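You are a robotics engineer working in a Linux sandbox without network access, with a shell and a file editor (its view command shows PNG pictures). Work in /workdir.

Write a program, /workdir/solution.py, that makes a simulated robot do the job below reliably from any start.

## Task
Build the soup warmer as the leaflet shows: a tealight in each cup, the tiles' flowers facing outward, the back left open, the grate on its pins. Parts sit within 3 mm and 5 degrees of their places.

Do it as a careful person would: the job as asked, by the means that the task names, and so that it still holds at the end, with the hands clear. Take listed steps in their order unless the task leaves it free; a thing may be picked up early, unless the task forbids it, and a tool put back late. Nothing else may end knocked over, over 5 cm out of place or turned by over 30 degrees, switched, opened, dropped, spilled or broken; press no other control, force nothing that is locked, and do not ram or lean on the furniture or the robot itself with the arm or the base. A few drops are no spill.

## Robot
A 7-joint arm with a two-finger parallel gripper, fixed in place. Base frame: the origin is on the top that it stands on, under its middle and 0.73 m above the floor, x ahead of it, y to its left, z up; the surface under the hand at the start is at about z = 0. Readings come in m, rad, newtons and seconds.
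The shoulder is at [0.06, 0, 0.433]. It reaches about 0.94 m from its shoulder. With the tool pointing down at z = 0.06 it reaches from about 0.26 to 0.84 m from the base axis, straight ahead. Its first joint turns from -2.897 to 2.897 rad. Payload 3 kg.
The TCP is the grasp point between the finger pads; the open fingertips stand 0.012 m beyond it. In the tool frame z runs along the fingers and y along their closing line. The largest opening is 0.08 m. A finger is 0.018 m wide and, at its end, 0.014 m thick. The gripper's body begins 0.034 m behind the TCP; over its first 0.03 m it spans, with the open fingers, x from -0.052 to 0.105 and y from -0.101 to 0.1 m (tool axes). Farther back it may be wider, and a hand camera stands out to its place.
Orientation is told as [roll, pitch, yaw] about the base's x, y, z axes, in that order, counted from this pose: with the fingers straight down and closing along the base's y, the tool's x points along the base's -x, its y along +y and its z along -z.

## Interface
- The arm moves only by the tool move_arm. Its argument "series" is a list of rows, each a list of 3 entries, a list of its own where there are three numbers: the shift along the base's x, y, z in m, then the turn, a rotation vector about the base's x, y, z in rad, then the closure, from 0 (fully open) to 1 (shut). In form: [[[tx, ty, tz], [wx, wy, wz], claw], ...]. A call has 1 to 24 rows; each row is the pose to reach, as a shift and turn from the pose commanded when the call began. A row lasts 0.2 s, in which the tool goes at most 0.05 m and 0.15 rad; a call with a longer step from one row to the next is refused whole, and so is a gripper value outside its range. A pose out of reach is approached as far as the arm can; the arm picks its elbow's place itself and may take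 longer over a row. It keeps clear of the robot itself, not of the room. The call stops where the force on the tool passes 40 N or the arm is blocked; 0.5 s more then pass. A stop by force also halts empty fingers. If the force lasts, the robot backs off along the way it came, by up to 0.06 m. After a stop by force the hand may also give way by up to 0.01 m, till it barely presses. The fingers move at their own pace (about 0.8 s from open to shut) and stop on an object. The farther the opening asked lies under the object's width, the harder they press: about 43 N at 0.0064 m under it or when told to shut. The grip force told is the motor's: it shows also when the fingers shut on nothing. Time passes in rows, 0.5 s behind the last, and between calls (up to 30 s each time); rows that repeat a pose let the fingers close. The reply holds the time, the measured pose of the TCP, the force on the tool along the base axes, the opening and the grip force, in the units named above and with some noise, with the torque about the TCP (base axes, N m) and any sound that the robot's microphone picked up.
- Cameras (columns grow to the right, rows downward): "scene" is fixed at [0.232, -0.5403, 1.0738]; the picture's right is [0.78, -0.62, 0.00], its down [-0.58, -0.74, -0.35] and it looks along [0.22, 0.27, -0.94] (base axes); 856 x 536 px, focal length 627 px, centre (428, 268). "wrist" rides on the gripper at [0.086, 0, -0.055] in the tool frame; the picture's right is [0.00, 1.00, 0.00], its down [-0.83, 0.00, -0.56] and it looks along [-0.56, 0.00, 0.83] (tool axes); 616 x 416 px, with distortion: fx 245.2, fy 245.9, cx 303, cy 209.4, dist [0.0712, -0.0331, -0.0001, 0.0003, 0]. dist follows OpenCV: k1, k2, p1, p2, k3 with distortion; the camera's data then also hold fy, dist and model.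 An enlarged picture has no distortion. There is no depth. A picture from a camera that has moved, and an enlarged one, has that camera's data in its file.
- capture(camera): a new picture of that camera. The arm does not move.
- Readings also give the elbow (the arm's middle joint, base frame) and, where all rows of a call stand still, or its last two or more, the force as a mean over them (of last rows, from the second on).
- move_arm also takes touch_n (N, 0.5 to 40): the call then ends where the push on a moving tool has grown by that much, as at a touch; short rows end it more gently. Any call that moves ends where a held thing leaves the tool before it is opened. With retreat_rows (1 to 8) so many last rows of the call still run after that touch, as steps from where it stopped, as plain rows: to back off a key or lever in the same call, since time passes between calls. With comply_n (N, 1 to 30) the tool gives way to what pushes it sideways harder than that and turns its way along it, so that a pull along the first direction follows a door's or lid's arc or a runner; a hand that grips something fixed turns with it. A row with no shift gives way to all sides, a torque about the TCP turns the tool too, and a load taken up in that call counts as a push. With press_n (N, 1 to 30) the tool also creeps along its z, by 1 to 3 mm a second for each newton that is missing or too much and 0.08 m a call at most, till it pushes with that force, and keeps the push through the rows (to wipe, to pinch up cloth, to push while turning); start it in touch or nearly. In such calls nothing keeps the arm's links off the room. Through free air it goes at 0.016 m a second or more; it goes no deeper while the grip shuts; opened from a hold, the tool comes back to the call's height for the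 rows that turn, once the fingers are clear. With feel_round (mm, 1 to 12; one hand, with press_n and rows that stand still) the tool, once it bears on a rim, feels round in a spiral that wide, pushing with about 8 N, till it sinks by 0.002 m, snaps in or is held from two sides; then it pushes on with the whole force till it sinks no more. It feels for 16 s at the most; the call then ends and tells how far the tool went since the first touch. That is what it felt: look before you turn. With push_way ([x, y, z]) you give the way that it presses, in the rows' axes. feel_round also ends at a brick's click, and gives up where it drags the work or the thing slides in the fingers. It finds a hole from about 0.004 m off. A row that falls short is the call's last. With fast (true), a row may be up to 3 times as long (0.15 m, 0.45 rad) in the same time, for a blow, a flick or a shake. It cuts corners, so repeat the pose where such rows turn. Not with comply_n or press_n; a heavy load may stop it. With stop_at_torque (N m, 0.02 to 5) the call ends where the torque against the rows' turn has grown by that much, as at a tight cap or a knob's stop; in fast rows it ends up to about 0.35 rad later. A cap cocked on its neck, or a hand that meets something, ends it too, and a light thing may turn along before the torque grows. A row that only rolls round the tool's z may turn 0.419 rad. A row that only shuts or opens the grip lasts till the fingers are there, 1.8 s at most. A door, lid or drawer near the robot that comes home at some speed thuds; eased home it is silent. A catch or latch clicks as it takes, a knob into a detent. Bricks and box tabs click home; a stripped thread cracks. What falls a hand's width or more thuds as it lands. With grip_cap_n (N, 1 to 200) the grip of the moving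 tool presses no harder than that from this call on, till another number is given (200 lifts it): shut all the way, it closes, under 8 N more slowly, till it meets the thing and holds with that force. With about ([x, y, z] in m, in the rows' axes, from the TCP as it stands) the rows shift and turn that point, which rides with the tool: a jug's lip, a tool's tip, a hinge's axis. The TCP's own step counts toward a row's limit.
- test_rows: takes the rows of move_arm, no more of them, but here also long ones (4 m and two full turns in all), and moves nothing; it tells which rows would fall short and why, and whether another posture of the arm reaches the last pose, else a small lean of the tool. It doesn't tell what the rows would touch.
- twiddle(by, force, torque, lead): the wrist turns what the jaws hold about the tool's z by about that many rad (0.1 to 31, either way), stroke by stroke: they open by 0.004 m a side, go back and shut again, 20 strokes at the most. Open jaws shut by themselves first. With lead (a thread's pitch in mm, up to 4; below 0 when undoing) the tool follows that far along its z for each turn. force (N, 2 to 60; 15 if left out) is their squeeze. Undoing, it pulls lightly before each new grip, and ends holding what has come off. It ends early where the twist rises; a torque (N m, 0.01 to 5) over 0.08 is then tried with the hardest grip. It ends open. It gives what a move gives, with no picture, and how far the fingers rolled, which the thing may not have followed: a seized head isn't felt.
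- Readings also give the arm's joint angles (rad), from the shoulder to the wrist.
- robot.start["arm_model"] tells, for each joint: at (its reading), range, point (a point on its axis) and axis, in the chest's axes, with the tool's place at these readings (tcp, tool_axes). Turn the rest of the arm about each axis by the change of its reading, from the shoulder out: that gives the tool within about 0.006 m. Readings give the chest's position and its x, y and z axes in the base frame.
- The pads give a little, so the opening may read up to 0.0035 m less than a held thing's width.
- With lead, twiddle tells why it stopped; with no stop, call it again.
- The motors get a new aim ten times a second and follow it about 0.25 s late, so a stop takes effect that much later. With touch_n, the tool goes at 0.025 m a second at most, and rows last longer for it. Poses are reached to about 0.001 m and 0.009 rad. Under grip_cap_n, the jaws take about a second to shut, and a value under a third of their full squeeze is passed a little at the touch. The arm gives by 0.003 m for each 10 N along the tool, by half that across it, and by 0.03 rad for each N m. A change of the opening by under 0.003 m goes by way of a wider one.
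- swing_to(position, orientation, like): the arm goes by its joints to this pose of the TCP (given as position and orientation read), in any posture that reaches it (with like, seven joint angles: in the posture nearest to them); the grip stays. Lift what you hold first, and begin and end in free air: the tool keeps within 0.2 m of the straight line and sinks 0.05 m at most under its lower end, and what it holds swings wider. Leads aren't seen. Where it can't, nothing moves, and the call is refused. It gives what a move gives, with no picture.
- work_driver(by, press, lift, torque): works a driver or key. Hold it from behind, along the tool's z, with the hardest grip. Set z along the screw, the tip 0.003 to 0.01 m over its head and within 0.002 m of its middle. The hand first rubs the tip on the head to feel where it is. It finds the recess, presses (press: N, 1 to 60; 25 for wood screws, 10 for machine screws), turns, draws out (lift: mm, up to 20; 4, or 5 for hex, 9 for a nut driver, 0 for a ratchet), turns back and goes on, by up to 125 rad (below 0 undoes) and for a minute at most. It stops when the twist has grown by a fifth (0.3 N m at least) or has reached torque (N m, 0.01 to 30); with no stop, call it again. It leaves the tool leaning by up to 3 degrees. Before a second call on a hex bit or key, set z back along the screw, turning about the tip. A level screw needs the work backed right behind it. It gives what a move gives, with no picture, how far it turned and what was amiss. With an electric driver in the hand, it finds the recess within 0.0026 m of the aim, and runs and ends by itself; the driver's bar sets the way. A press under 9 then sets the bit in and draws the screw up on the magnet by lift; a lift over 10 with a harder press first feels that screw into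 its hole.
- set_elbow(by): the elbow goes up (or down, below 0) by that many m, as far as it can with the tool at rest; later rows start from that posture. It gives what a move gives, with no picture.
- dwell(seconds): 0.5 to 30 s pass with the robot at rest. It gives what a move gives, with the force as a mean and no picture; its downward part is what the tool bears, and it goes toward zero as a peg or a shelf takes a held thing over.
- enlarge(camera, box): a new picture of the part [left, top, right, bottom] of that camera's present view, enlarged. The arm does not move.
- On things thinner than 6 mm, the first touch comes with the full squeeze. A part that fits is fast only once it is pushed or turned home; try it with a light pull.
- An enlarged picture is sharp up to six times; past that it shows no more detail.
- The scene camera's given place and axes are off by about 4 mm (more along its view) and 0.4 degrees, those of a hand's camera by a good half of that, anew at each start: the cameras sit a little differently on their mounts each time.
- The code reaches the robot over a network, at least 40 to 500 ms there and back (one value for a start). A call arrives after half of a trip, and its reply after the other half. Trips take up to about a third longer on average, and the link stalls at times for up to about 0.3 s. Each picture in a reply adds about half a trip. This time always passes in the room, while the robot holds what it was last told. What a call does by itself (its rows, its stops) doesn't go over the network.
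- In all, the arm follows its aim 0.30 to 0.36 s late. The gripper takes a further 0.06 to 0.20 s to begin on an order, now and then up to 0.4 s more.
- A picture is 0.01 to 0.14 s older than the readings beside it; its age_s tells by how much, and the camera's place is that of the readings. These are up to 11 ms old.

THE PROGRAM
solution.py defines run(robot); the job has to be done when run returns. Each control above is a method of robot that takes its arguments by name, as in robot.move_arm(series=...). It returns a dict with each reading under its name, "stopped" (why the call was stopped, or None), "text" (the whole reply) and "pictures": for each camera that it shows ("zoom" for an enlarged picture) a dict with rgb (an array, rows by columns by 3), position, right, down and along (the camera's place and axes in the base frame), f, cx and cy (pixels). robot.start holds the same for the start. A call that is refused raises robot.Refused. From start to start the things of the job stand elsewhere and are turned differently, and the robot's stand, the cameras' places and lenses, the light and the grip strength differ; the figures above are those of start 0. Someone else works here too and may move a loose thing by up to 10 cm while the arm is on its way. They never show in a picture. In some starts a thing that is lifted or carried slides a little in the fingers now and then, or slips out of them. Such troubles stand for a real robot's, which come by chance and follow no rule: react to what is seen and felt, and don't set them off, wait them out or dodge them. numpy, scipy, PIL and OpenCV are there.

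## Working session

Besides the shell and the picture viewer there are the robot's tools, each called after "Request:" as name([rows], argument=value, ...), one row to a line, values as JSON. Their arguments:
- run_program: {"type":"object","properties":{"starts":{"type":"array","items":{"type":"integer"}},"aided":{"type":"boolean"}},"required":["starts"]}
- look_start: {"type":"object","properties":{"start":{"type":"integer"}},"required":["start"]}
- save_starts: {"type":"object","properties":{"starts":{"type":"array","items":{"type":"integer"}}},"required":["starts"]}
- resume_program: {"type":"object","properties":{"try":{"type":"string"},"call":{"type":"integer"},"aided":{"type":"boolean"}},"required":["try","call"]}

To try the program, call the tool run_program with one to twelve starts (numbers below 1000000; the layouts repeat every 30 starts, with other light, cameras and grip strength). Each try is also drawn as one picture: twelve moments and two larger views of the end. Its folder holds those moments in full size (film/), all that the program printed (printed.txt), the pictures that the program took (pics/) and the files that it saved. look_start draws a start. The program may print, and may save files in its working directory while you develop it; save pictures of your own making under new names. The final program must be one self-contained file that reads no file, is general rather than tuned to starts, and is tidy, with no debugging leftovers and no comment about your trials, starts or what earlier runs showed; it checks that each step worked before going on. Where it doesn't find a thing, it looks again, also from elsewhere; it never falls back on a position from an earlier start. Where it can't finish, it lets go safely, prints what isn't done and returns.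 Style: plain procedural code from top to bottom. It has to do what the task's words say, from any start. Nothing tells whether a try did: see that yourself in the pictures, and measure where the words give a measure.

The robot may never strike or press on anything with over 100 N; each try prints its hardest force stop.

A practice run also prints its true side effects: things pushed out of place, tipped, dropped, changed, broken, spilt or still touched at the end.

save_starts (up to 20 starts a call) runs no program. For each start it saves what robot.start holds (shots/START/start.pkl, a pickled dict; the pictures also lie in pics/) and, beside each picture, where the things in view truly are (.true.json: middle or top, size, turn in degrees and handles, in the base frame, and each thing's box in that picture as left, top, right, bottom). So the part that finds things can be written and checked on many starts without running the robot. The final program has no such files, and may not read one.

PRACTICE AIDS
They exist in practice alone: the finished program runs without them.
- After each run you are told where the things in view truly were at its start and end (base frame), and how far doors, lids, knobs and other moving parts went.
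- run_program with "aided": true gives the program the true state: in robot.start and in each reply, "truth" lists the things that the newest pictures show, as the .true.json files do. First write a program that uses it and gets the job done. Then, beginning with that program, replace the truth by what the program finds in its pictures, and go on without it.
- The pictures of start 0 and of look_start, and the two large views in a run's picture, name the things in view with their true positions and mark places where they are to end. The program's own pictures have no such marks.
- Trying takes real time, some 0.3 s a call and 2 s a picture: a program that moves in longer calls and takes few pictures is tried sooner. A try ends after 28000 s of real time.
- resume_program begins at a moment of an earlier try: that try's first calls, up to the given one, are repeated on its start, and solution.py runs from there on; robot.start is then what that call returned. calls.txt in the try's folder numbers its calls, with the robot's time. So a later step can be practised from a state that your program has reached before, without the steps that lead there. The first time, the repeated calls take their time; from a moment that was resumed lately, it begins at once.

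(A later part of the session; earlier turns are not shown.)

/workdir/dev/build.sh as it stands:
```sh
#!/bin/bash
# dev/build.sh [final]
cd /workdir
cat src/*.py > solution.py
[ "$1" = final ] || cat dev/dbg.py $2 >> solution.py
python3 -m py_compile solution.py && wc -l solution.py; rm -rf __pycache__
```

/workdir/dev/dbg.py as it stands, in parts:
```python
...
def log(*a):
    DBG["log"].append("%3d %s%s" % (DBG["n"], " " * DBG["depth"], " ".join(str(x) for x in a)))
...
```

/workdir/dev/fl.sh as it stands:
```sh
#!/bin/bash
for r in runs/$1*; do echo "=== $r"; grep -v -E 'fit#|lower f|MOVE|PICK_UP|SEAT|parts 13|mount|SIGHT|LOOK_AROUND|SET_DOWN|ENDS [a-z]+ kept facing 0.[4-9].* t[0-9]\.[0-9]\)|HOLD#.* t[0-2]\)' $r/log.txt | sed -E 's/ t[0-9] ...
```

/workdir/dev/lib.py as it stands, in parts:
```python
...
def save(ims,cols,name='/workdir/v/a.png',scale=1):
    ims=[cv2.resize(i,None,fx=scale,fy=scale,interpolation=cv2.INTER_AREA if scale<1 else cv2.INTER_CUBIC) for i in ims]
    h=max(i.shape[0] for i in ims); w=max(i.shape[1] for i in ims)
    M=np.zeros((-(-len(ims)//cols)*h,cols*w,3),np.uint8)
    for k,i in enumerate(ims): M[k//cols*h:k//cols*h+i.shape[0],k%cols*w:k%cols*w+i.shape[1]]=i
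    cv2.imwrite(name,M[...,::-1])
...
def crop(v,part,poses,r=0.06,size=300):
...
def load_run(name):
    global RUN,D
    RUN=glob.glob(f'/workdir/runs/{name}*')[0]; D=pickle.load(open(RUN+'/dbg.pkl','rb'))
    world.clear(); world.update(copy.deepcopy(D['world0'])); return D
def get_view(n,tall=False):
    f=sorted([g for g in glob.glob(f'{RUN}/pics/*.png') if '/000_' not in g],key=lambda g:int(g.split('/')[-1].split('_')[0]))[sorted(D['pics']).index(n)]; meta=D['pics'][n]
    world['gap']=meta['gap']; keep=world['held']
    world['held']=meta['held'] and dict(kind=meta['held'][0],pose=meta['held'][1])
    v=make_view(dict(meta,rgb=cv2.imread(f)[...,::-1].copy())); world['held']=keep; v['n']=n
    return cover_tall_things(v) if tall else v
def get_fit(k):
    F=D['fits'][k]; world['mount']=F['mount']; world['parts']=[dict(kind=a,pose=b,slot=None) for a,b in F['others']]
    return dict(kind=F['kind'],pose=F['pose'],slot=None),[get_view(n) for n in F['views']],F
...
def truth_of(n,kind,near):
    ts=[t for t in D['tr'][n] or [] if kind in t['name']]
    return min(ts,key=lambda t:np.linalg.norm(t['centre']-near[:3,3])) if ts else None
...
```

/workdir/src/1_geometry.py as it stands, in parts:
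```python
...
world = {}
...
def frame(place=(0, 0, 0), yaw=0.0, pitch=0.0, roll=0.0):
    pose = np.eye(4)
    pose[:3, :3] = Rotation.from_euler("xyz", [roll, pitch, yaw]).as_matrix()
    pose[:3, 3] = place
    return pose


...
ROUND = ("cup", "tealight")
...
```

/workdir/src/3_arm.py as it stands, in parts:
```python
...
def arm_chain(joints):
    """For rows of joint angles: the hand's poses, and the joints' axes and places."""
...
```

Request:
run_program(starts=[240,241,243,249], aided=true)

```text
start 240: the program ran to its end; ended at 6850 s after 2669 calls; force stops 0; side effects: none; picture: runs/032_start240/film.png
truly, at the start (base frame, m): warmer base middle [0.477, -0.13, 0.011], turned -45.0 degrees; candle cup middle [0.602, -0.354, 0.017], turned -176.0 degrees; tealight middle [0.612, -0.265, 0.016], turned -45.0 degrees; candle cup middle [0.633, -0.51, 0.009], turned 130.0 degrees; tealight middle [0.708, -0.355, 0.016], turned 165.0 degrees; grooved post middle [0.469, -0.279, 0.01], turned -172.0 degrees; grooved post middle [0.559, -0.451, 0.037], turned -88.0 degrees; grooved post middle [0.228, -0.088, 0.037], turned 88.0 degrees; grooved post middle [0.29, -0.13, 0.037], turned -95.0 degrees; flowered tile middle [0.711, -0.285, 0.033], turned -45.0 degrees; flowered tile middle [0.744, -0.253, 0.033], turned -45.0 degrees; flowered tile middle [0.776, -0.22, 0.033], turned -45.0 degrees; pot grate middle [0.336, 0.103, 0.021], turned -45.0 degrees; parts board middle [0.686, -0.311, 0.011], turned -45.0 degrees
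truly, at the end (base frame, m): warmer base middle [0.478, -0.13, 0.011], turned -45.0 degrees; candle cup middle [0.497, -0.149, 0.026], turned -151.0 degrees; tealight middle [0.459, -0.11, 0.035], turned -29.0 degrees; candle cup middle [0.458, -0.11, 0.026], turned -118.0 degrees; tealight middle [0.385, -0.378, 0.008], turned -114.0 degrees; grooved post middle [0.469, -0.279, 0.01], turned -172.0 degrees; grooved post middle [0.559, -0.451, 0.037], turned -88.0 degrees; grooved post middle [0.228, -0.088, 0.037], turned 88.0 degrees; grooved post middle [0.289, -0.129, 0.037], turned -94.0 degrees; flowered tile middle [0.711, -0.285, 0.033], turned -45.0 degrees; flowered tile middle [0.744, -0.253, 0.033], turned -45.0 degrees; flowered tile middle [0.776, -0.22, 0.033], turned -45.0 degrees; pot grate middle [0.336, 0.103, 0.021], turned -45.0 degrees; parts board middle [0.686, -0.311, 0.011], turned -45.0 degrees
Not done: 1 of 2 tealights are not in place.
Not done: 4 of 4 posts are not in place.
Not done: 3 of 3 tiles are not in place.
Not done: 1 of 1 grates are not in place.

start 241: the program ran to its end; ended at 576 s after 217 calls; force stops 0; side effects: none; picture: runs/032_start241/film.png
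truly, at the start (base frame, m): warmer base middle [0.552, -0.127, 0.011], turned -45.0 degrees; candle cup middle [0.478, -0.406, 0.009], turned -40.0 degrees; tealight middle [0.674, -0.256, 0.016], turned -46.0 degrees; candle cup middle [0.614, -0.496, 0.009], turned 23.0 degrees; tealight middle [0.755, -0.323, 0.016], turned -10.0 degrees; grooved post middle [0.52, -0.289, 0.01], turned 82.0 degrees; grooved post middle [0.603, -0.354, 0.045], turned 81.0 degrees; grooved post middle [0.384, -0.04, 0.045], turned 41.0 degrees; grooved post middle [0.441, -0.179, 0.037], turned 143.0 degrees; flowered tile middle [0.773, -0.279, 0.033], turned -46.0 degrees; flowered tile middle [0.806, -0.247, 0.033], turned -46.0 degrees; flowered tile middle [0.84, -0.215, 0.033], turned -46.0 degrees; pot grate middle [0.407, 0.103, 0.021], turned -45.0 degrees; leaflet middle [0.615, 0.193, 0.133], turned -45.0 degrees; parts board middle [0.368, 0.078, 0.011], turned -45.0 degrees
truly, at the end (base frame, m): warmer base middle [0.552, -0.127, 0.011], turned -45.0 degrees; candle cup middle [0.532, -0.107, 0.026], turned 147.0 degrees; tealight middle [0.395, -0.37, 0.019], turned -93.0 degrees; candle cup middle [0.571, -0.147, 0.026], turned 53.0 degrees; tealight middle [0.532, -0.108, 0.035], turned 3.0 degrees; grooved post middle [0.52, -0.289, 0.01], turned 82.0 degrees; grooved post middle [0.603, -0.354, 0.045], turned 81.0 degrees; grooved post middle [0.384, -0.04, 0.045], turned 41.0 degrees; grooved post middle [0.441, -0.179, 0.037], turned 143.0 degrees; flowered tile middle [0.773, -0.279, 0.033], turned -46.0 degrees; flowered tile middle [0.806, -0.247, 0.033], turned -46.0 degrees; flowered tile middle [0.84, -0.215, 0.033], turned -46.0 degrees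; pot grate middle [0.407, 0.103, 0.021], turned -45.0 degrees
Not done: 1 of 2 tealights are not in place.
Not done: 4 of 4 posts are not in place.
Not done: 3 of 3 tiles are not in place.
Not done: 1 of 1 grates are not in place.

start 243: the program ran to its end; ended at 319 s after 104 calls; force stops 1, the hardest at 40 N; side effects: none; picture: runs/032_start243/film.png
truly, at the start (base frame, m): warmer base middle [0.41, 0.014, 0.011], turned -45.0 degrees; candle cup middle [0.4, -0.172, 0.013], turned -57.0 degrees; tealight middle [0.475, -0.143, 0.016], turned -8.0 degrees; candle cup middle [0.432, -0.252, 0.009], turned 112.0 degrees; tealight middle [0.584, -0.23, 0.016], turned -173.0 degrees; grooved post middle [0.587, -0.336, 0.045], turned 27.0 degrees; grooved post middle [0.73, -0.261, 0.037], turned -156.0 degrees; grooved post middle [0.255, 0.078, 0.045], turned 152.0 degrees; grooved post middle [0.315, -0.106, 0.037], turned 97.0 degrees; flowered tile middle [0.641, -0.144, 0.033], turned -45.0 degrees; flowered tile middle [0.673, -0.111, 0.033], turned -45.0 degrees; flowered tile middle [0.706, -0.079, 0.033], turned -45.0 degrees; pot grate middle [0.282, 0.23, 0.021], turned -45.0 degrees; leaflet middle [0.461, 0.348, 0.133], turned -45.0 degrees; parts board middle [0.243, 0.206, 0.011], turned -45.0 degrees
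truly, at the end (base frame, m): warmer base middle [0.41, 0.014, 0.011], turned -45.0 degrees; candle cup middle [0.459, -0.415, 0.009], turned 50.0 degrees; tealight middle [0.475, -0.143, 0.016], turned -8.0 degrees; candle cup middle [0.43, -0.006, 0.026], turned 144.0 degrees; tealight middle [0.584, -0.23, 0.016], turned -173.0 degrees; grooved post middle [0.587, -0.336, 0.045], turned 27.0 degrees; grooved post middle [0.73, -0.261, 0.037], turned -156.0 degrees; grooved post middle [0.255, 0.078, 0.045], turned 152.0 degrees; grooved post middle [0.315, -0.106, 0.037], turned 97.0 degrees; flowered tile middle [0.641, -0.144, 0.033], turned -45.0 degrees; flowered tile middle [0.673, -0.111, 0.033], turned -45.0 degrees; flowered tile middle [0.706, -0.079, 0.033], turned -45.0 degrees; pot grate middle [0.282, 0.23, 0.021], turned -45.0 degrees; leaflet middle [0.461, 0.348, 0.133], turned -45.0 degrees
Not done: 1 of 2 cups are not in place.
Not done: 2 of 2 tealights are not in place.
Not done: 4 of 4 posts are not in place.
Not done: 3 of 3 tiles are not in place.
Not done: 1 of 1 grates are not in place.

start 249: the program ran to its end; ended at 970 s after 326 calls; force stops 0; side effects: none; picture: runs/032_start249/film.png
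truly, at the start (base frame, m): warmer base middle [0.445, -0.021, 0.011], turned -45.0 degrees; candle cup middle [0.35, -0.263, 0.009], turned 66.0 degrees; tealight middle [0.576, -0.159, 0.016], turned -45.0 degrees; candle cup middle [0.524, -0.329, 0.009], turned -114.0 degrees; tealight middle [0.593, -0.247, 0.016], turned 82.0 degrees; grooved post middle [0.434, -0.223, 0.037], turned -17.0 degrees; grooved post middle [0.81, -0.043, 0.037], turned 99.0 degrees; grooved post middle [0.245, -0.075, 0.037], turned 124.0 degrees; grooved post middle [0.27, 0.068, 0.045], turned -124.0 degrees; flowered tile middle [0.676, -0.179, 0.033], turned -45.0 degrees; flowered tile middle [0.709, -0.147, 0.033], turned -45.0 degrees; flowered tile middle [0.741, -0.114, 0.033], turned -45.0 degrees; pot grate middle [0.3, 0.209, 0.021], turned -45.0 degrees
truly, at the end (base frame, m): 
Not done: 1 of 2 tealights are not in place.
Not done: 4 of 4 posts are not in place.
Not done: 3 of 3 tiles are not in place.
Not done: 1 of 1 grates are not in place.
```

```bash
cd /workdir; dev/fl.sh 032
```

```text
=== runs/032_start240
 0 SURVEY
 28 LOCATE tile 1.36 (744.0 -253.4 33.1 y-45.0 t0.3) E(-0.0 -0.4 0.1 y0 t0)
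 28 DISCOVER tile [26, 28] ['(714.0 -286.0 44.1 y-45.0 t19.1)E(3.0 -1.0 11.1 y0 t0)'] 
 28 FAKE cup 2
 28 CHOOSE cup cost 55.9 part (603.6 -355.6 17.0 y10.3 t179.9) hand (t30.0) -> (t50.0) SPOT
 32 ENDS cup kept facing -0.31 (601.8 -353.8 17.9 y10.0 t178.9) E(-0.2 0.2 0.9 y0 t0)
 40 CHOOSE cup cost 10.0 part (377.3 -390.9 22.2 y-95.9 t90.0) hand (t33.1) -> (t45.6) SPOT
 47 ENDS cup kept facing 0.90 (378.1 -387.3 22.5 y-30.1 t90.9) E(0.1 0.7 0.5 y0 t87)
 55 FORGET
 55 LOSE cup (397.1 -408.7 109.0 y-0.0 t0.0)
 63 DISCOVER cup [60, 63] ['(376.9 -390.2 9.0 y15.3 t0.1)E(-0.1 -1.2 0.0 y0 t180)'] 
 63 CHOOSE cup cost 20.0 part (376.9 -390.2 9.0 y15.3 t0.1) hand (t0.1) -> (t0.0) 
 76 HOLD#61 cup True 0.79 [ 0.48 -0.23 -0.5 ] [-0.12 -4.4 -0.01] E(-0.4 -1.7 -3.0 y0 t179)
 78 HOLD#62 cup True 0.97 [-0.29 -0.06 0.49] [-0.04 1.58 -0. ] E(-0.0 -1.3 -2.6 y0 t175)
 81 HOLD#63 cup True 0.91 [ 0.65 -0.01 0.05] [0.01 1.42 0. ] E(0.0 -2.1 -1.9 y0 t178)
 83 CHOOSE cup cost 20.3 part (634.3 -512.2 9.2 y-6.1 t0.5) hand (t5.9) -> (t6.0) 
101 FAKE tealight 2
101 CHOOSE tealight cost 55.6 part (612.0 -265.6 16.0 y-2.3 t180.0) hand (t50.0) -> (t32.8) SPOT
108 ENDS tealight flipped facing -1.00 (611.4 -265.3 16.3 y-2.3 t179.6) E(-0.6 -0.3 0.3 y0 t0)
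110 LOSE tealight (611.4 -265.3 16.3 y-2.3 t179.6)
117 DISCOVER tealight [115, 117] ['(611.8 -265.5 16.0 y-0.2 t0.0)E(-0.2 -0.5 0.0 y0 t0)'] 
117 CHOOSE tealight cost 22.5 part (611.8 -265.5 16.0 y-0.2 t0.0) hand (t12.0) -> (t12.0) 
133 CHOOSE tealight cost 24.4 part (708.2 -356.2 16.0 y-1.8 t0.0) hand (t12.0) -> (t12.0) 
151 INSERT False gap 36.0
162 INSERT False gap 36.0
173 INSERT False gap 36.0
184 INSERT False gap 36.0
195 INSERT False gap 36.0
206 INSERT False gap 36.0
213 CHOOSE tealight cost 22.1 part (376.7 -388.7 8.0 y9.2 t0.0) hand (t6.0) -> (t6.0) 
231 INSERT False gap 36.4
242 INSERT False gap 36.4
253 INSERT False gap 36.4
264 INSERT False gap 36.4
275 INSERT False gap 36.4
286 INSERT False gap 36.4
293 CHOOSE tealight cost 24.1 part (376.7 -388.8 8.0 y54.2 t0.0) hand (t6.0) -> (t6.0) 
311 INSERT False gap 36.4
322 INSERT False gap 36.4
333 INSERT False gap 36.4
344 INSERT False gap 36.4
355 INSERT False gap 36.4
366 INSERT False gap 36.4
373 CHOOSE tealight cost 26.1 part (376.7 -388.2 8.0 y84.1 t0.0) hand (t0.0) -> (t0.0) 
391 INSERT False gap 36.3
=== runs/032_start241
 0 SURVEY
 23 FAKE cup 2
 23 CHOOSE cup cost 62.8 part (480.1 -408.3 9.1 y-2.2 t179.8) hand (t30.0) -> (t50.0) SPOT
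 29 ENDS cup kept facing -0.31 (478.6 -406.4 10.0 y-1.7 t178.9) E(0.6 -0.4 1.0 y0 t0)
 37 CHOOSE cup cost 53.8 part (392.5 -371.9 22.2 y-3.1 t90.0) hand (t30.0) -> (t24.4) SPOT
 40 CHOOSE cup cost 53.8 part (394.2 -362.9 22.0 y3.4 t90.2) hand (t29.8) -> (t24.4) SPOT
 44 ENDS cup kept facing 0.25 (395.0 -363.2 22.1 y-1.8 t91.5) E(1.0 -0.2 0.1 y0 t87)
 51 FORGET
 51 LOSE cup (416.1 -392.5 122.2 y-0.0 t0.0)
 57 DISCOVER cup [54, 57] ['(390.2 -373.0 22.2 y-93.6 t89.9)E(0.2 1.0 0.2 y0 t87)'] 
 57 CHOOSE cup cost 20.0 part (616.2 -498.7 9.1 y-1.6 t0.3) hand (t0.3) -> (t0.0) 
 61 LOCATE cup 1.70 (614.5 -495.7 9.1 y6.8 t0.2) E(0.5 0.3 0.1 y0 t0)
 66 TRAVEL failed (532.2 -107.8 80.5 y90.0 t0.0) (616.4 -496.1 124.7 y67.0 t0.2)
 66 LOSE cup (616.4 -496.2 114.8 y7.0 t0.2)
 71 DISCOVER cup [69, 71] ['(616.6 -496.6 9.0 y-12.2 t0.1)E(1.6 -0.6 0.0 y0 t0)'] 
 71 CHOOSE cup cost 22.1 part (616.6 -496.6 9.0 y-12.2 t0.1) hand (t0.1) -> (t0.0) 
 88 CHOOSE cup cost 53.9 part (390.2 -373.0 22.2 y-93.6 t89.9) hand (t32.3) -> (t24.4) SPOT
 94 ENDS cup kept facing 0.28 (389.9 -374.4 22.4 y-95.9 t89.1) E(-0.1 -0.4 0.4 y0 t87)
100 HOLD#65 cup True 0.94 [ 1.49 -0.18 0.05] [-0.05 2.27 0.01] E(0.0 -0.5 -0.3 y0 t98)
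102 CHOOSE cup cost 10.1 part (395.7 -372.7 22.2 y86.4 t90.0) hand (t33.2) -> (t45.0) SPOT
106 LOCATE cup 1.73 (406.1 -409.8 9.1 y-4.9 t0.2) E(0.1 -1.8 0.1 y0 t0)
106 CHOOSE cup cost 20.2 part (406.1 -409.8 9.1 y-4.9 t0.2) hand (t0.2) -> (t0.0) 
124 FAKE tealight 1
124 CHOOSE tealight cost 63.4 part (674.5 -256.2 16.0 y3.1 t180.0) hand (t30.0) -> (t50.0) SPOT
130 ENDS tealight kept facing -0.33 (674.3 -256.0 16.4 y3.1 t179.9) E(0.3 0.0 0.4 y0 t0)
138 FORGET
138 LOSE tealight (411.7 -395.6 119.0 y-0.0 t0.0)
145 DISCOVER tealight [141, 145] ['(788.5 -381.3 27.5 y114.0 t26.3)E(33.5 -58.3 11.5 y0 t0)'] 
145 CHOOSE tealight cost 20.9 part (755.6 -323.7 16.0 y2.5 t0.1) hand (t0.1) -> (t0.0) 
148 LOSE tealight (788.5 -381.3 27.5 y114.0 t26.3)
148 DISCOVER tealight [148] [] 
166 SURVEY
186 DISCOVER tealight [183, 186] ['(782.4 -388.6 26.5 y-161.1 t25.1)E(250.4 -280.6 -8.5 y0 t0)'] 
186 CHOOSE tealight None
186 SURVEY
202 CHOOSE tealight None
202 SURVEY
216 CHOOSE tealight None
217 END cpu 183 t 576 rss 369
=== runs/032_start243
 0 SURVEY
 23 FAKE cup 2
 23 CHOOSE cup cost 57.1 part (399.4 -172.8 11.1 y-12.4 t179.8) hand (t50.2) -> (t32.8) SPOT
 29 ENDS cup flipped facing -1.00 (398.9 -172.9 13.1 y-12.4 t179.1) E(-1.1 -0.9 0.1 y0 t12)
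 37 CHOOSE cup cost 9.9 part (439.1 -403.9 22.2 y132.7 t90.0) hand (t30.0) -> (t45.0) SPOT
 42 CHOOSE cup cost 20.0 part (433.6 -253.2 9.0 y13.1 t0.1) hand (t0.1) -> (t0.0) 
 61 CHOOSE cup None
 61 SURVEY
 75 CHOOSE cup None
 75 SURVEY
 89 CHOOSE cup None
 89 SURVEY
103 CHOOSE cup None
104 END cpu 106 t 318 rss 318
=== runs/032_start249
 0 SURVEY
 23 FAKE cup 2
 23 CHOOSE cup cost 63.0 part (350.3 -263.6 9.6 y-2.5 t179.9) hand (t30.0) -> (t50.0) SPOT
 28 ENDS cup kept facing -0.33 (350.5 -262.6 10.0 y-2.5 t178.7) E(0.5 0.4 1.0 y0 t0)
 31 TRAVEL failed (383.2 -347.3 58.4 y42.1 t50.0) (349.5 -263.3 233.8 y42.2 t28.6)
 31 LOSE cup (352.1 -260.9 226.0 y-2.8 t178.5)
 36 DISCOVER cup [34, 36] ['(343.1 -253.1 9.0 y9.0 t0.1)E(1.1 -0.1 0.0 y0 t0)'] 
 36 CHOOSE cup cost 20.0 part (343.1 -253.1 9.0 y9.0 t0.1) hand (t0.1) -> (t0.0) 
 53 CHOOSE cup cost 20.0 part (526.3 -329.1 9.1 y6.3 t0.2) hand (t0.2) -> (t0.0) 
 58 LOCATE cup 1.04 (525.5 -327.6 9.0 y-6.9 t0.1) E(84.5 25.4 0.0 y0 t0)
 58 LOSE cup (525.2 -327.9 9.0 y6.3 t0.1)
 63 DISCOVER cup [61, 63] ['(441.9 -353.1 9.0 y13.7 t0.1)E(0.9 -0.1 0.0 y0 t0)'] 
 63 CHOOSE cup cost 22.1 part (441.9 -353.1 9.0 y13.7 t0.1) hand (t0.1) -> (t0.0) 
 80 FAKE tealight 2
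 80 CHOOSE tealight cost 56.0 part (577.1 -158.7 16.1 y5.5 t179.8) hand (t50.0) -> (t32.8) SPOT
 87 ENDS tealight flipped facing -1.00 (576.5 -158.9 16.4 y5.4 t179.7) E(0.5 0.1 0.4 y0 t0)
 94 CHOOSE tealight cost 11.1 part (408.2 -360.7 19.0 y-91.1 t90.0) hand (t40.0) -> (t35.0) SPOT
101 ENDS tealight kept facing -0.14 (407.1 -362.7 19.1 y-90.7 t90.0) E(0.1 0.3 0.1 y0 t90)
109 FORGET
109 LOSE tealight (428.6 -380.4 108.0 y-0.0 t0.0)
114 DISCOVER tealight [112, 114] ['(410.1 -360.9 8.0 y2.5 t0.1)E(1.1 -0.9 -4.0 y0 t166)'] 
114 CHOOSE tealight cost 20.0 part (410.1 -360.9 8.0 y2.5 t0.1) hand (t0.1) -> (t0.0) 
119 ENDS tealight flipped facing 0.72 (410.0 -360.8 8.1 y2.5 t0.2) E(1.0 -0.8 -3.9 y0 t166)
119 CHOOSE tealight cost 20.0 part (594.3 -246.4 16.0 y15.3 t0.1) hand (t0.1) -> (t0.0) 
136 CHOOSE tealight cost 55.9 part (410.0 -360.8 8.1 y2.5 t179.8) hand (t50.1) -> (t32.8) SPOT
140 LOCATE tealight 1.01 (410.9 -359.7 8.0 y2.0 t180.0) E(1.9 0.3 -4.0 y0 t166)
140 LOSE tealight (410.0 -360.8 8.1 y2.5 t179.8)
146 DISCOVER tealight [144, 146] ['(409.9 -360.6 8.0 y0.7 t0.1)E(0.9 -0.6 -4.0 y0 t166)'] 
146 CHOOSE tealight cost 22.1 part (409.9 -360.6 8.0 y0.7 t0.1) hand (t6.1) -> (t6.0) 
151 ENDS tealight flipped facing 0.78 (410.0 -360.9 8.0 y0.7 t0.1) E(1.0 -0.9 -4.0 y0 t166)
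151 CHOOSE tealight cost 57.9 part (410.0 -360.9 8.0 y0.7 t179.9) hand (t49.9) -> (t32.8) SPOT
155 LOCATE tealight 1.08 (410.7 -360.2 8.0 y0.7 t180.0) E(1.7 -0.2 -4.0 y0 t166)
155 LOSE tealight (410.0 -360.9 8.0 y0.7 t179.9)
161 DISCOVER tealight [159, 161] ['(410.1 -360.9 8.0 y-8.5 t0.1)E(1.1 -0.9 -4.0 y0 t166)'] 
161 CHOOSE tealight cost 24.2 part (410.1 -360.9 8.0 y-8.5 t0.1) hand (t0.1) -> (t0.0) 
164 LOCATE tealight 1.37 (410.4 -360.7 8.0 y-6.8 t0.1) E(1.4 -0.7 -4.0 y0 t166)
166 LOCATE tealight 1.49 (409.5 -360.9 8.1 y-3.6 t0.3) E(0.5 -0.9 -3.9 y0 t166)
166 ENDS tealight flipped facing 0.72 (409.6 -360.9 8.1 y-8.5 t0.3) E(0.6 -0.9 -3.9 y0 t166)
166 CHOOSE tealight cost 62.2 part (409.6 -360.9 8.1 y-8.5 t179.7) hand (t50.2) -> (t32.8) SPOT
170 LOCATE tealight 0.92 (410.8 -360.4 8.0 y-1.5 t180.0) E(1.8 -0.4 -4.0 y0 t166)
170 LOSE tealight (409.6 -360.9 8.1 y-8.5 t179.7)
176 DISCOVER tealight [174, 176] ['(409.9 -360.9 8.0 y-0.9 t0.0)E(0.9 -0.9 -4.0 y0 t166)'] 
176 CHOOSE tealight cost 26.1 part (409.9 -360.9 8.0 y-0.9 t0.0) hand (t0.0) -> (t0.0) 
181 ENDS tealight flipped facing 0.72 (409.7 -360.9 8.0 y-0.9 t0.1) E(0.7 -0.9 -4.0 y0 t166)
181 CHOOSE tealight cost 62.0 part (409.7 -360.9 8.0 y-0.9 t179.9) hand (t49.9) -> (t32.8) SPOT
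```

```bash
cd /workdir && dev/build.sh final; grep -E 'ENDS' runs/032_start240/log.txt | head -5 | cut -c1-150; awk '$1>=37 && $1<=44' runs/032_start243/log.txt | cut -c1-220; awk '$1>=56 && $1<=62' runs/032_start243/log.txt | cut -c1-160;  awk '$1>=108 && $1<=111' runs/032_start240/log.txt | cut -c1-220; cat dev/faces.py; cat dev/t30.py; du -sh runs/032_*
```

```text
1821 solution.py
 32   ENDS cup kept facing -0.31 (601.8 -353.8 17.9 y10.0 t178.9) E(-0.2 0.2 0.9 y0 t0)
 47   ENDS cup kept facing 0.90 (378.1 -387.3 22.5 y-30.1 t90.9) E(0.1 0.7 0.5 y0 t87)
 69   ENDS cup kept facing 0.73 (376.8 -390.6 7.0 y15.3 t0.3) E(-0.2 -1.6 -2.0 y0 t180)
 89   ENDS cup kept facing 0.65 (632.9 -510.5 9.0 y-6.1 t0.0) E(-0.1 -0.5 0.0 y0 t0)
108   ENDS tealight flipped facing -1.00 (611.4 -265.3 16.3 y-2.3 t179.6) E(-0.6 -0.3 0.3 y0 t0)
 37 CHOOSE cup cost 9.9 part (439.1 -403.9 22.2 y132.7 t90.0) hand (444.4 -409.6 28.3 y132.7 t30.0) -> (438.8 -403.4 23.5 y42.8 t45.0) SPOT t111 [-0.32  0.78 -0.37  2.38  0.21 -0.46 -0.03]
 42    fit#18 cup 0.28 [0.05 -0.07 -0.06 | -0.0 0.2 -0.0] E(-0.0 0.0 0.1 y0 t0)
 42  SIGHT False gap 56.2
 42 PICK_UP False gap 56.2
 42 CHOOSE cup cost 20.0 part (433.6 -253.2 9.0 y13.1 t0.1) hand (433.6 -253.2 18.5 y73.1 t0.1) -> (430.0 -6.2 36.0 y105.0 t0.0)  t153 [-0.83  0.8   0.02  1.67 -0.02  1.2  -3.12]
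 56  lower f6 left 0.3 off [0.38 0.64] 0.3
 57  HOLD#23 cup True 1.00 [-0.06 -0.08  0.05] [ 0.07 -0.03 -0.  ] E(-0.6 0.1 -0.8 y0 t0)
 58  lower f12 left 1.4 off [ 0.38 -0.1 ] 0.4
 59 MOVE {} z34.4 F [-0.4, -0.2, 0.6] T [-0.02, -0.05, -0.02] gap 0.0557 stops so far: 1, the hardest at 40 N / stopped in row 2: the force on the tool passed i
 61   fit#24 cup 1.00 [-0.44 -0.45 -1.36 | -0.0 0.1 0.0] E(-0.2 -0.5 -0.8 y0 t0)
 61 SEAT cup 1
 61 CHOOSE cup None t208 [-0.06  0.39  0.03  2.75 -0.02  0.01 -1.84]
 61 SURVEY
108    fit#72 tealight 1.00 [0.56 -0.36 -0.31 | -0.2 -0.1 -0.0] E(-0.6 -0.3 0.3 y0 t0)
108   ENDS tealight flipped facing -1.00 (611.4 -265.3 16.3 y-2.3 t179.6) E(-0.6 -0.3 0.3 y0 t0)
109   MOVE {'touch_n': 6} z28.9 F [0.2, -0.1, 0.0] T [-0.03, -0.01, 0.0] gap 0.0484 the forearm leant on something, up to 45 N / hardest press of base, trunk or arm so far: 45 N / stops so far: 2 / stopped in row 8: the 
109  lower f6 left 4.0 off [ 1.71 -0.17] 0.4
110  LOSE tealight (611.4 -265.3 16.3 y-2.3 t179.6)
110 PICK_UP False gap 48.4
110  LOOK_AROUND [ 611.43 -265.34]
# collects rectified top faces of cups/tealights from the close-ups of sight() -> /tmp/faces.pkl
exec(open('/workdir/dev/lib.py').read())
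out=[]
for d in sorted(sum([glob.glob(f'/workdir/runs/{p}*') for p in sys.argv[1:]],[])):
    if not os.path.exists(d+'/dbg.pkl'): continue
    D=load_run(os.path.basename(d)); last={}
    if len([g for g in glob.glob(d+'/pics/*.png') if '/000_' not in g])!=len(D['pics']): print('skip',d[-12:],end=' '); continue
    for k,F in enumerate(D['fits']):
        if F['kind'] in ROUND and F['pivot'] is None and len(F['views'])==2 and 'dist' not in D['pics'][F['views'][1]]:
            n=F['views'][1]
            if n not in last or F['out'][1]>D['fits'][last[n]]['out'][1]: last[n]=k
    for n,k in last.items():
        part,V,F=get_fit(k); v=V[-1]
        out.append(dict(run=os.path.basename(d),n=n,kind=F['kind'],pose=F['out'][0],share=F['out'][1],mount=F['mount'],wood=world['wood'],
            view={a:(b.astype(np.float16) if a in('lab','tones') else b) for a,b in v.items() if a!='colours'}))
pickle.dump(out,open('/tmp/faces.pkl','wb')); print(len(out))
exec(open('/workdir/dev/lib.py').read())
Fs=pickle.load(open('/tmp/faces.pkl','rb'))
def detail(f,s1,s2,rad):
    world['mount']=f['mount']; v=f['view']; r,_,h=np.array(KINDS[f['kind']]['half'])*MM
    grid=np.dstack(np.meshgrid(*[np.linspace(-1,1,81)]*2))
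    sgn=np.sign((camera_of(v)[:3,3]-f['pose'][:3,3])@f['pose'][:3,2])
    pts=apply(f['pose'],np.dstack([r*grid,np.full((81,81),h*sgn)]))
    L=sample(v['tones'][...,2],project(v,pts))
    d=cv2.GaussianBlur(L,(0,0),s1)-cv2.GaussianBlur(L,(0,0),s2)
    return np.percentile(np.abs(d[np.linalg.norm(grid,axis=2)<rad]),98)
for kind,rads in (('tealight',(0.35,0.5)),('cup',(0.5,0.7))):
  for s1,s2 in ((0.7,2),(1,3)):
    for rad in rads:
        S=[(detail(f,s1,s2,rad),f['run'][-3:],f['n']) for f in Fs if f['kind']==kind]; S.sort()
        print(kind,s1,s2,rad,' '.join('%.3f(%s:%d)'%s for s in S[:5]),'median %.3f'%S[len(S)//2][0])
278M	runs/032_start240
35M	runs/032_start241
26M	runs/032_start243
42M	runs/032_start249
```

```bash
cd /workdir && cat > /tmp/p.py <<'E'
exec(open('/workdir/dev/lib.py').read())
import re
ims=[]
def endsof(run,want):
    D=load_run(run)
    for l in open(RUN+'/log.txt'):
        if 'ENDS' in l and int(l.split()[0]) in want:
            n=int(l.split()[0]); k=max(i for i,F in enumerate(D['fits']) if F['n']==n and F['kind'] in ROUND)
            part,V,F=get_fit(k); ims.append(crop(V[-1],part,[F['out'][0]],0.035,300)); print(run,l.strip()[:120])
ns=[int(l.split()[0]) for l in open('runs/032_start240/log.txt') if 'ENDS cup' in l]
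endsof('032_start240',ns[1:4]); endsof('032_start249',[119])
D=load_run('032_start249')
for n in (140,):
    k=min(i for i,F in enumerate(D['fits']) if F['n']==n and F['kind'] in ROUND and len(F['sigma'])==6 and abs(F['pose'][2,2]+1)<.01)
    part,V,F=get_fit(k); ims.append(crop(V[-1],part,[F['out'][0]],0.035,300))
D=load_run('032_start241'); world['mount']=D['fits'][-1]['mount']; world['parts']=[]
for n in (141,145,183,186):
    v=get_view(n,True); t=truth_of(n,'tealight',np.array([.395,-.37,.02])); print(t and (t['centre'],t['yaw'],t['tilt']))
    ims.append(crop(v,dict(kind='tealight'),[frame((.395,-.37,.019),pitch=np.pi/2)],0.05,300))
save(ims,5)
E
python3 /tmp/p.py
```

```text
032_start240 47   ENDS cup kept facing 0.90 (378.1 -387.3 22.5 y-30.1 t90.9) E(0.1 0.7 0.5 y0 t87)
032_start240 69   ENDS cup kept facing 0.73 (376.8 -390.6 7.0 y15.3 t0.3) E(-0.2 -1.6 -2.0 y0 t180)
032_start240 89   ENDS cup kept facing 0.65 (632.9 -510.5 9.0 y-6.1 t0.0) E(-0.1 -0.5 0.0 y0 t0)
032_start249 119   ENDS tealight flipped facing 0.72 (410.0 -360.8 8.1 y2.5 t0.2) E(1.0 -0.8 -3.9 y0 t166)Traceback (most recent call last):
  File "/tmp/p.py", line 18, in <module>
    v=get_view(n,True); t=truth_of(n,'tealight',np.array([.395,-.37,.02])); print(t and (t['centre'],t['yaw'],t['tilt']))
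                          ~~~~~~~~^^^^^^^^^^^^^^^^^^^^^^^^^^^^^^^^^^^^^^^^
  File "<string>", line 61, in truth_of
  File "<string>", line 61, in <lambda>
IndexError: too many indices for array: array is 1-dimensional, but 2 were indexed
```

View /workdir/v/a.png

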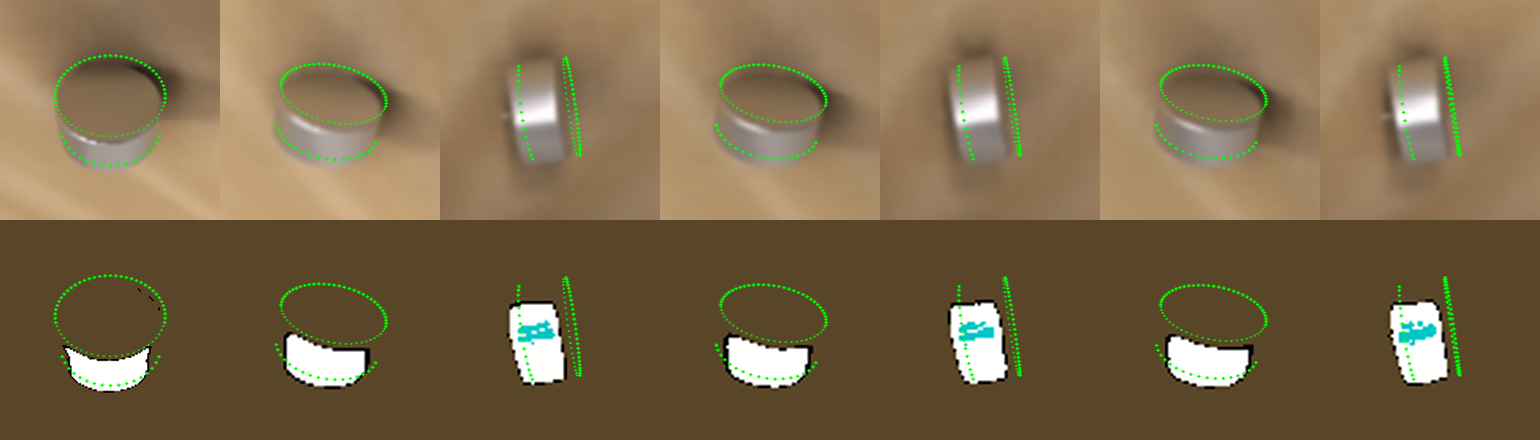

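```bash
cd /workdir && grep -l -E 'leant|hardest press' runs/*/log.txt; grep -h -E 'leant' runs/*/log.txt | cut -c1-330 | head; sed -i 's/t=truth_of.*$//' /tmp/p.py; cat >> /tmp/p.py <<'E'
D=load_run('032_start240')
for n,k,r in D['moves']:
    if n in (107,109): 
        print(n,r['text'][-600:]); J=np.array(r['joint angles'])[None]; print(J); print(arm_chain(J)[2][0]*1000)
E
python3 /tmp/p.py
```

```text
runs/032_start240/log.txt
 39   MOVE {'touch_n': 4} z37.1 F [0.5, -0.1, -0.1] T [0.05, 0.0, 0.0] gap 0.0437 the forearm leant on something, up to 45 N / hardest press of base, trunk or arm so far: 45 N / stops so far: 1 / stopped in row 16: the arm was blocked (forearm on something outside)
109   MOVE {'touch_n': 6} z28.9 F [0.2, -0.1, 0.0] T [-0.03, -0.01, 0.0] gap 0.0484 the forearm leant on something, up to 45 N / hardest press of base, trunk or arm so far: 45 N / stops so far: 2 / stopped in row 8: the arm was blocked (forearm on something outside)
032_start240 47   ENDS cup kept facing 0.90 (378.1 -387.3 22.5 y-30.1 t90.9) E(0.1 0.7 0.5 y0 t87)
032_start240 69   ENDS cup kept facing 0.73 (376.8 -390.6 7.0 y15.3 t0.3) E(-0.2 -1.6 -2.0 y0 t180)
032_start240 89   ENDS cup kept facing 0.65 (632.9 -510.5 9.0 y-6.1 t0.0) E(-0.1 -0.5 0.0 y0 t0)
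032_start249 119   ENDS tealight flipped facing 0.72 (410.0 -360.8 8.1 y2.5 t0.2) E(1.0 -0.8 -3.9 y0 t166)
107 t: 269.3
position: [0.61, -0.2617, 0.0477]
orientation: [0.002, 0.872, 2.059]
force: [0.0, 0.3, -0.2]
mean force: [0.13, 0.3, 0.14]
torque: [0.01, 0.02, -0.01]
finger_gap: 0.0484
grip_force: 0.1
joint angles: [0.567, 1.393, -0.831, 2.082, 0.171, -0.339, -1.81]
elbow: [0.3623, 0.1187, 0.4353]
joints allow a turn about the tool's z of: [5.061, -3.316]
chest position: [-0.0001, 0.0, 0.4331]
chest axes: [[1.0, 0.0, 0.0], [0.0, 1.0, 0.0], [0.0, 0.0, 1.0]]
hardest press of base, trunk or arm so far: 45 N
stops so far: 1
[[ 0.6  1.4 -0.8  2.1  0.2 -0.3 -1.8]]
[[  59.9    0.   433.1]
 [  59.9    0.   433.1]
 [ 322.3  167.1  489.1]
 [ 363.3  120.9  434.3]
 [ 453.7 -150.1  164.8]
 [ 453.7 -150.1  164.8]
 [ 573.8 -194.5  111.9]]
109 : [-0.016, 0.874, 2.037]
force: [0.2, -0.1, 0.0]
torque: [-0.03, -0.01, 0.0]
finger_gap: 0.0484
grip_force: 0.0
joint angles: [0.565, 1.445, -0.819, 2.042, 0.194, -0.337, -1.777]
elbow: [0.3613, 0.1229, 0.4175]
joints allow a turn about the tool's z of: [5.061, -3.142]
the forearm leant on something, up to 45 N
chest position: [-0.0002, 0.0, 0.4331]
chest axes: [[1.0, 0.0, 0.0001], [0.0, 1.0, 0.0], [-0.0001, 0.0, 1.0]]
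hardest press of base, trunk or arm so far: 45 N
stops so far: 2
stopped in row 8: the arm was blocked (forearm on something outside); the commanded pose is now the measured one
[[ 0.6  1.4 -0.8  2.   0.2 -0.3 -1.8]]
[[  59.9    0.   433.1]
 [  59.9    0.   433.1]
 [ 324.7  167.9  472.8]
 [ 363.   120.7  416.9]
 [ 454.4 -149.6  147. ]
 [ 454.4 -149.6  147. ]
 [ 574.6 -192.9   93.4]]
```

View /workdir/v/a.png

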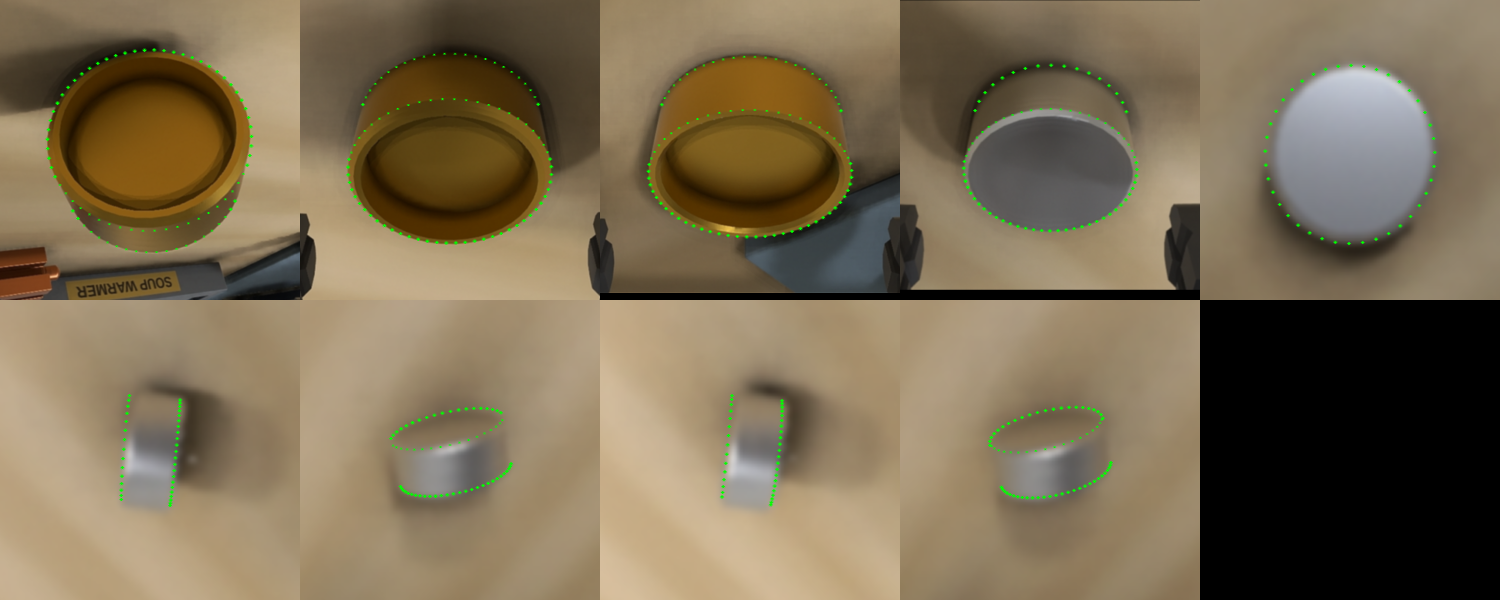

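```bash
cd /workdir && awk '$1>=140 && $1<=162' runs/032_start240/log.txt | grep -v fit# | cut -c1-200; cat > /tmp/p.py <<'E'
exec(open('/workdir/dev/lib.py').read())
rows=[]; fails={}
for d in sorted(glob.glob('runs/02[4-9]_*')+glob.glob('runs/03[12]_*')):
    if not os.path.exists(d+'/dbg.pkl'): continue
    D=load_run(os.path.basename(d))
    if not D.get('moves'): continue
    mv=[m for m in D['moves'] if m[0]<300 or '032' not in d]
    J=np.array([r['joint angles'] for n,k,r in mv]); H,ax,pt=arm_chain(J)
    for s in (1,-1):
        z=(pt[:,5]+s*0.08*ax[:,5])[:,2]; i=z.argmin(); rows.append((s,round(z[i]*1000),d[5:],mv[i][0],round(pt[i,5,2]*1000)))
    if '032_start240' in d:
        for i,m in enumerate(mv):
            if m[0] in (39,109): print(m[0],pt[i,5]*1000,(pt[i,5]+0.08*ax[i,5])*1000,(pt[i,5]-0.08*ax[i,5])*1000,J[i])
    fails[d[5:]]=max([p['failures'] for s in D['states'] for p in s[4]]+[0])
for s in (1,-1): print(s,sorted(r[1:] for r in rows if r[0]==s)[:10])
print(sorted(fails.items(),key=lambda x:-x[1])[:10])
E
python3 /tmp/p.py
```

```text
140  lower f6 left 0.5 off [0.4  0.27] 0.2
141 PICK_UP True gap 36.0
146 HOLD#84 tealight True 0.90 [ 0.04 -0.05 -0.68] [ 0.13 -0.33  0.03] E(1.0 -1.0 -0.5 y0 t1)
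147  lower f6 left 0.6 off [ 0.28 -0.48] 0.4
148  HOLD#85 tealight True 0.93 [-0.39 -0.17  0.37] [-0.06 -0.05 -0.01] E(-0.1 -0.9 0.2 y0 t0)
149   MOVE {'touch_n': 12} z59.1 F [0.1, 1.1, 0.4] T [-0.01, 0.04, -0.01] gap 0.036 hardest press of base, trunk or arm so far: 45 N / stops so far: 2 / stopped in row 8: touch
149  lower f12 left 10.2 off [ 0.55 -0.22] 0.3
150  MOVE {'press_n': 12, 'feel_round': 3, 'push_way': [0, 0, -1]} z58.8 F [0.3, -1.3, 6.2] T [-0.07, 0.01, -0.01] gap 0.036 mean force: [-0.16, 0.04, 7.68] / the tool went since the first touch: [-0.
151  HOLD#86 tealight True 0.96 [-0.3  -0.02  0.27] [ 0.05 -0.28  0.01] E(0.1 -0.8 0.5 y0 t0)
151 INSERT False gap 36.0
157 HOLD#88 tealight True 0.90 [ 0.71  0.15 -0.62] [ 0.17 -0.21  0.03] E(0.6 -0.7 -0.3 y0 t1)
158  lower f6 left 0.0 off [-0.06  0.22] 0.2
159  HOLD#89 tealight True 1.00 [-0.4  -0.13  0.42] [-0.07 -0.04 -0.01] E(0.6 -0.4 0.4 y0 t0)
160   MOVE {'touch_n': 12} z58.9 F [0.5, 0.0, 2.2] T [-0.01, -0.01, 0.0] gap 0.036 hardest press of base, trunk or arm so far: 45 N / stops so far: 2 / stopped in row 8: touch
160  lower f12 left 10.1 off [ 0.35 -0.52] 0.5
161  MOVE {'press_n': 12, 'feel_round': 3, 'push_way': [0, 0, -1]} z58.6 F [1.9, -0.7, 6.4] T [-0.01, -0.03, 0.03] gap 0.036 mean force: [-0.26, -0.08, 7.69] / the tool went since the first touch: [-0
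162  HOLD#90 tealight True 0.96 [-0.27 -0.03  0.23] [ 0.   -0.21  0.  ] E(0.3 0.0 0.3 y0 t0)
162 INSERT False gap 36.0
39 [ 307.1 -213.7  167.6] [ 315.5 -162.8  106.4] [ 298.6 -264.6  228.7] [ 0.4  1.4 -0.8  2.4  0.3 -0.3 -1.6]
109 [ 454.4 -149.6  147. ] [446.6 -97.1  87.1] [ 462.3 -202.   206.9] [ 0.6  1.4 -0.8  2.   0.2 -0.3 -1.8]
1 [(87, '032_start240', 109, 147), (123, '032_start249', 103, 173), (125, '028_start256', 87, 167), (141, '032_start243', 36, 162), (169, '026_start234', 196, 214), (169, '027_start242', 150, 206), (170, '026_start210', 145, 188), (170, '029_start264', 182, 215), (171, '027_start240', 119, 191), (171, '029_start280', 131, 191)]
-1 [(140, '031_start249', 91, 193), (141, '031_start241', 30, 177), (144, '028_start257', 127, 196), (145, '032_start249', 88, 196), (147, '032_start241', 31, 182), (149, '029_start264', 139, 210), (152, '026_start234', 152, 177), (158, '026_start228', 136, 178), (159, '026_start227', 173, 170), (160, '027_start244', 96, 194)]
[('032_start240', 8), ('032_start249', 8), ('029_start267', 6), ('028_start255', 3), ('026_start190', 2), ('026_start201', 2), ('026_start227', 2), ('026_start234', 2), ('027_start241', 2), ('027_start245', 2)]
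```

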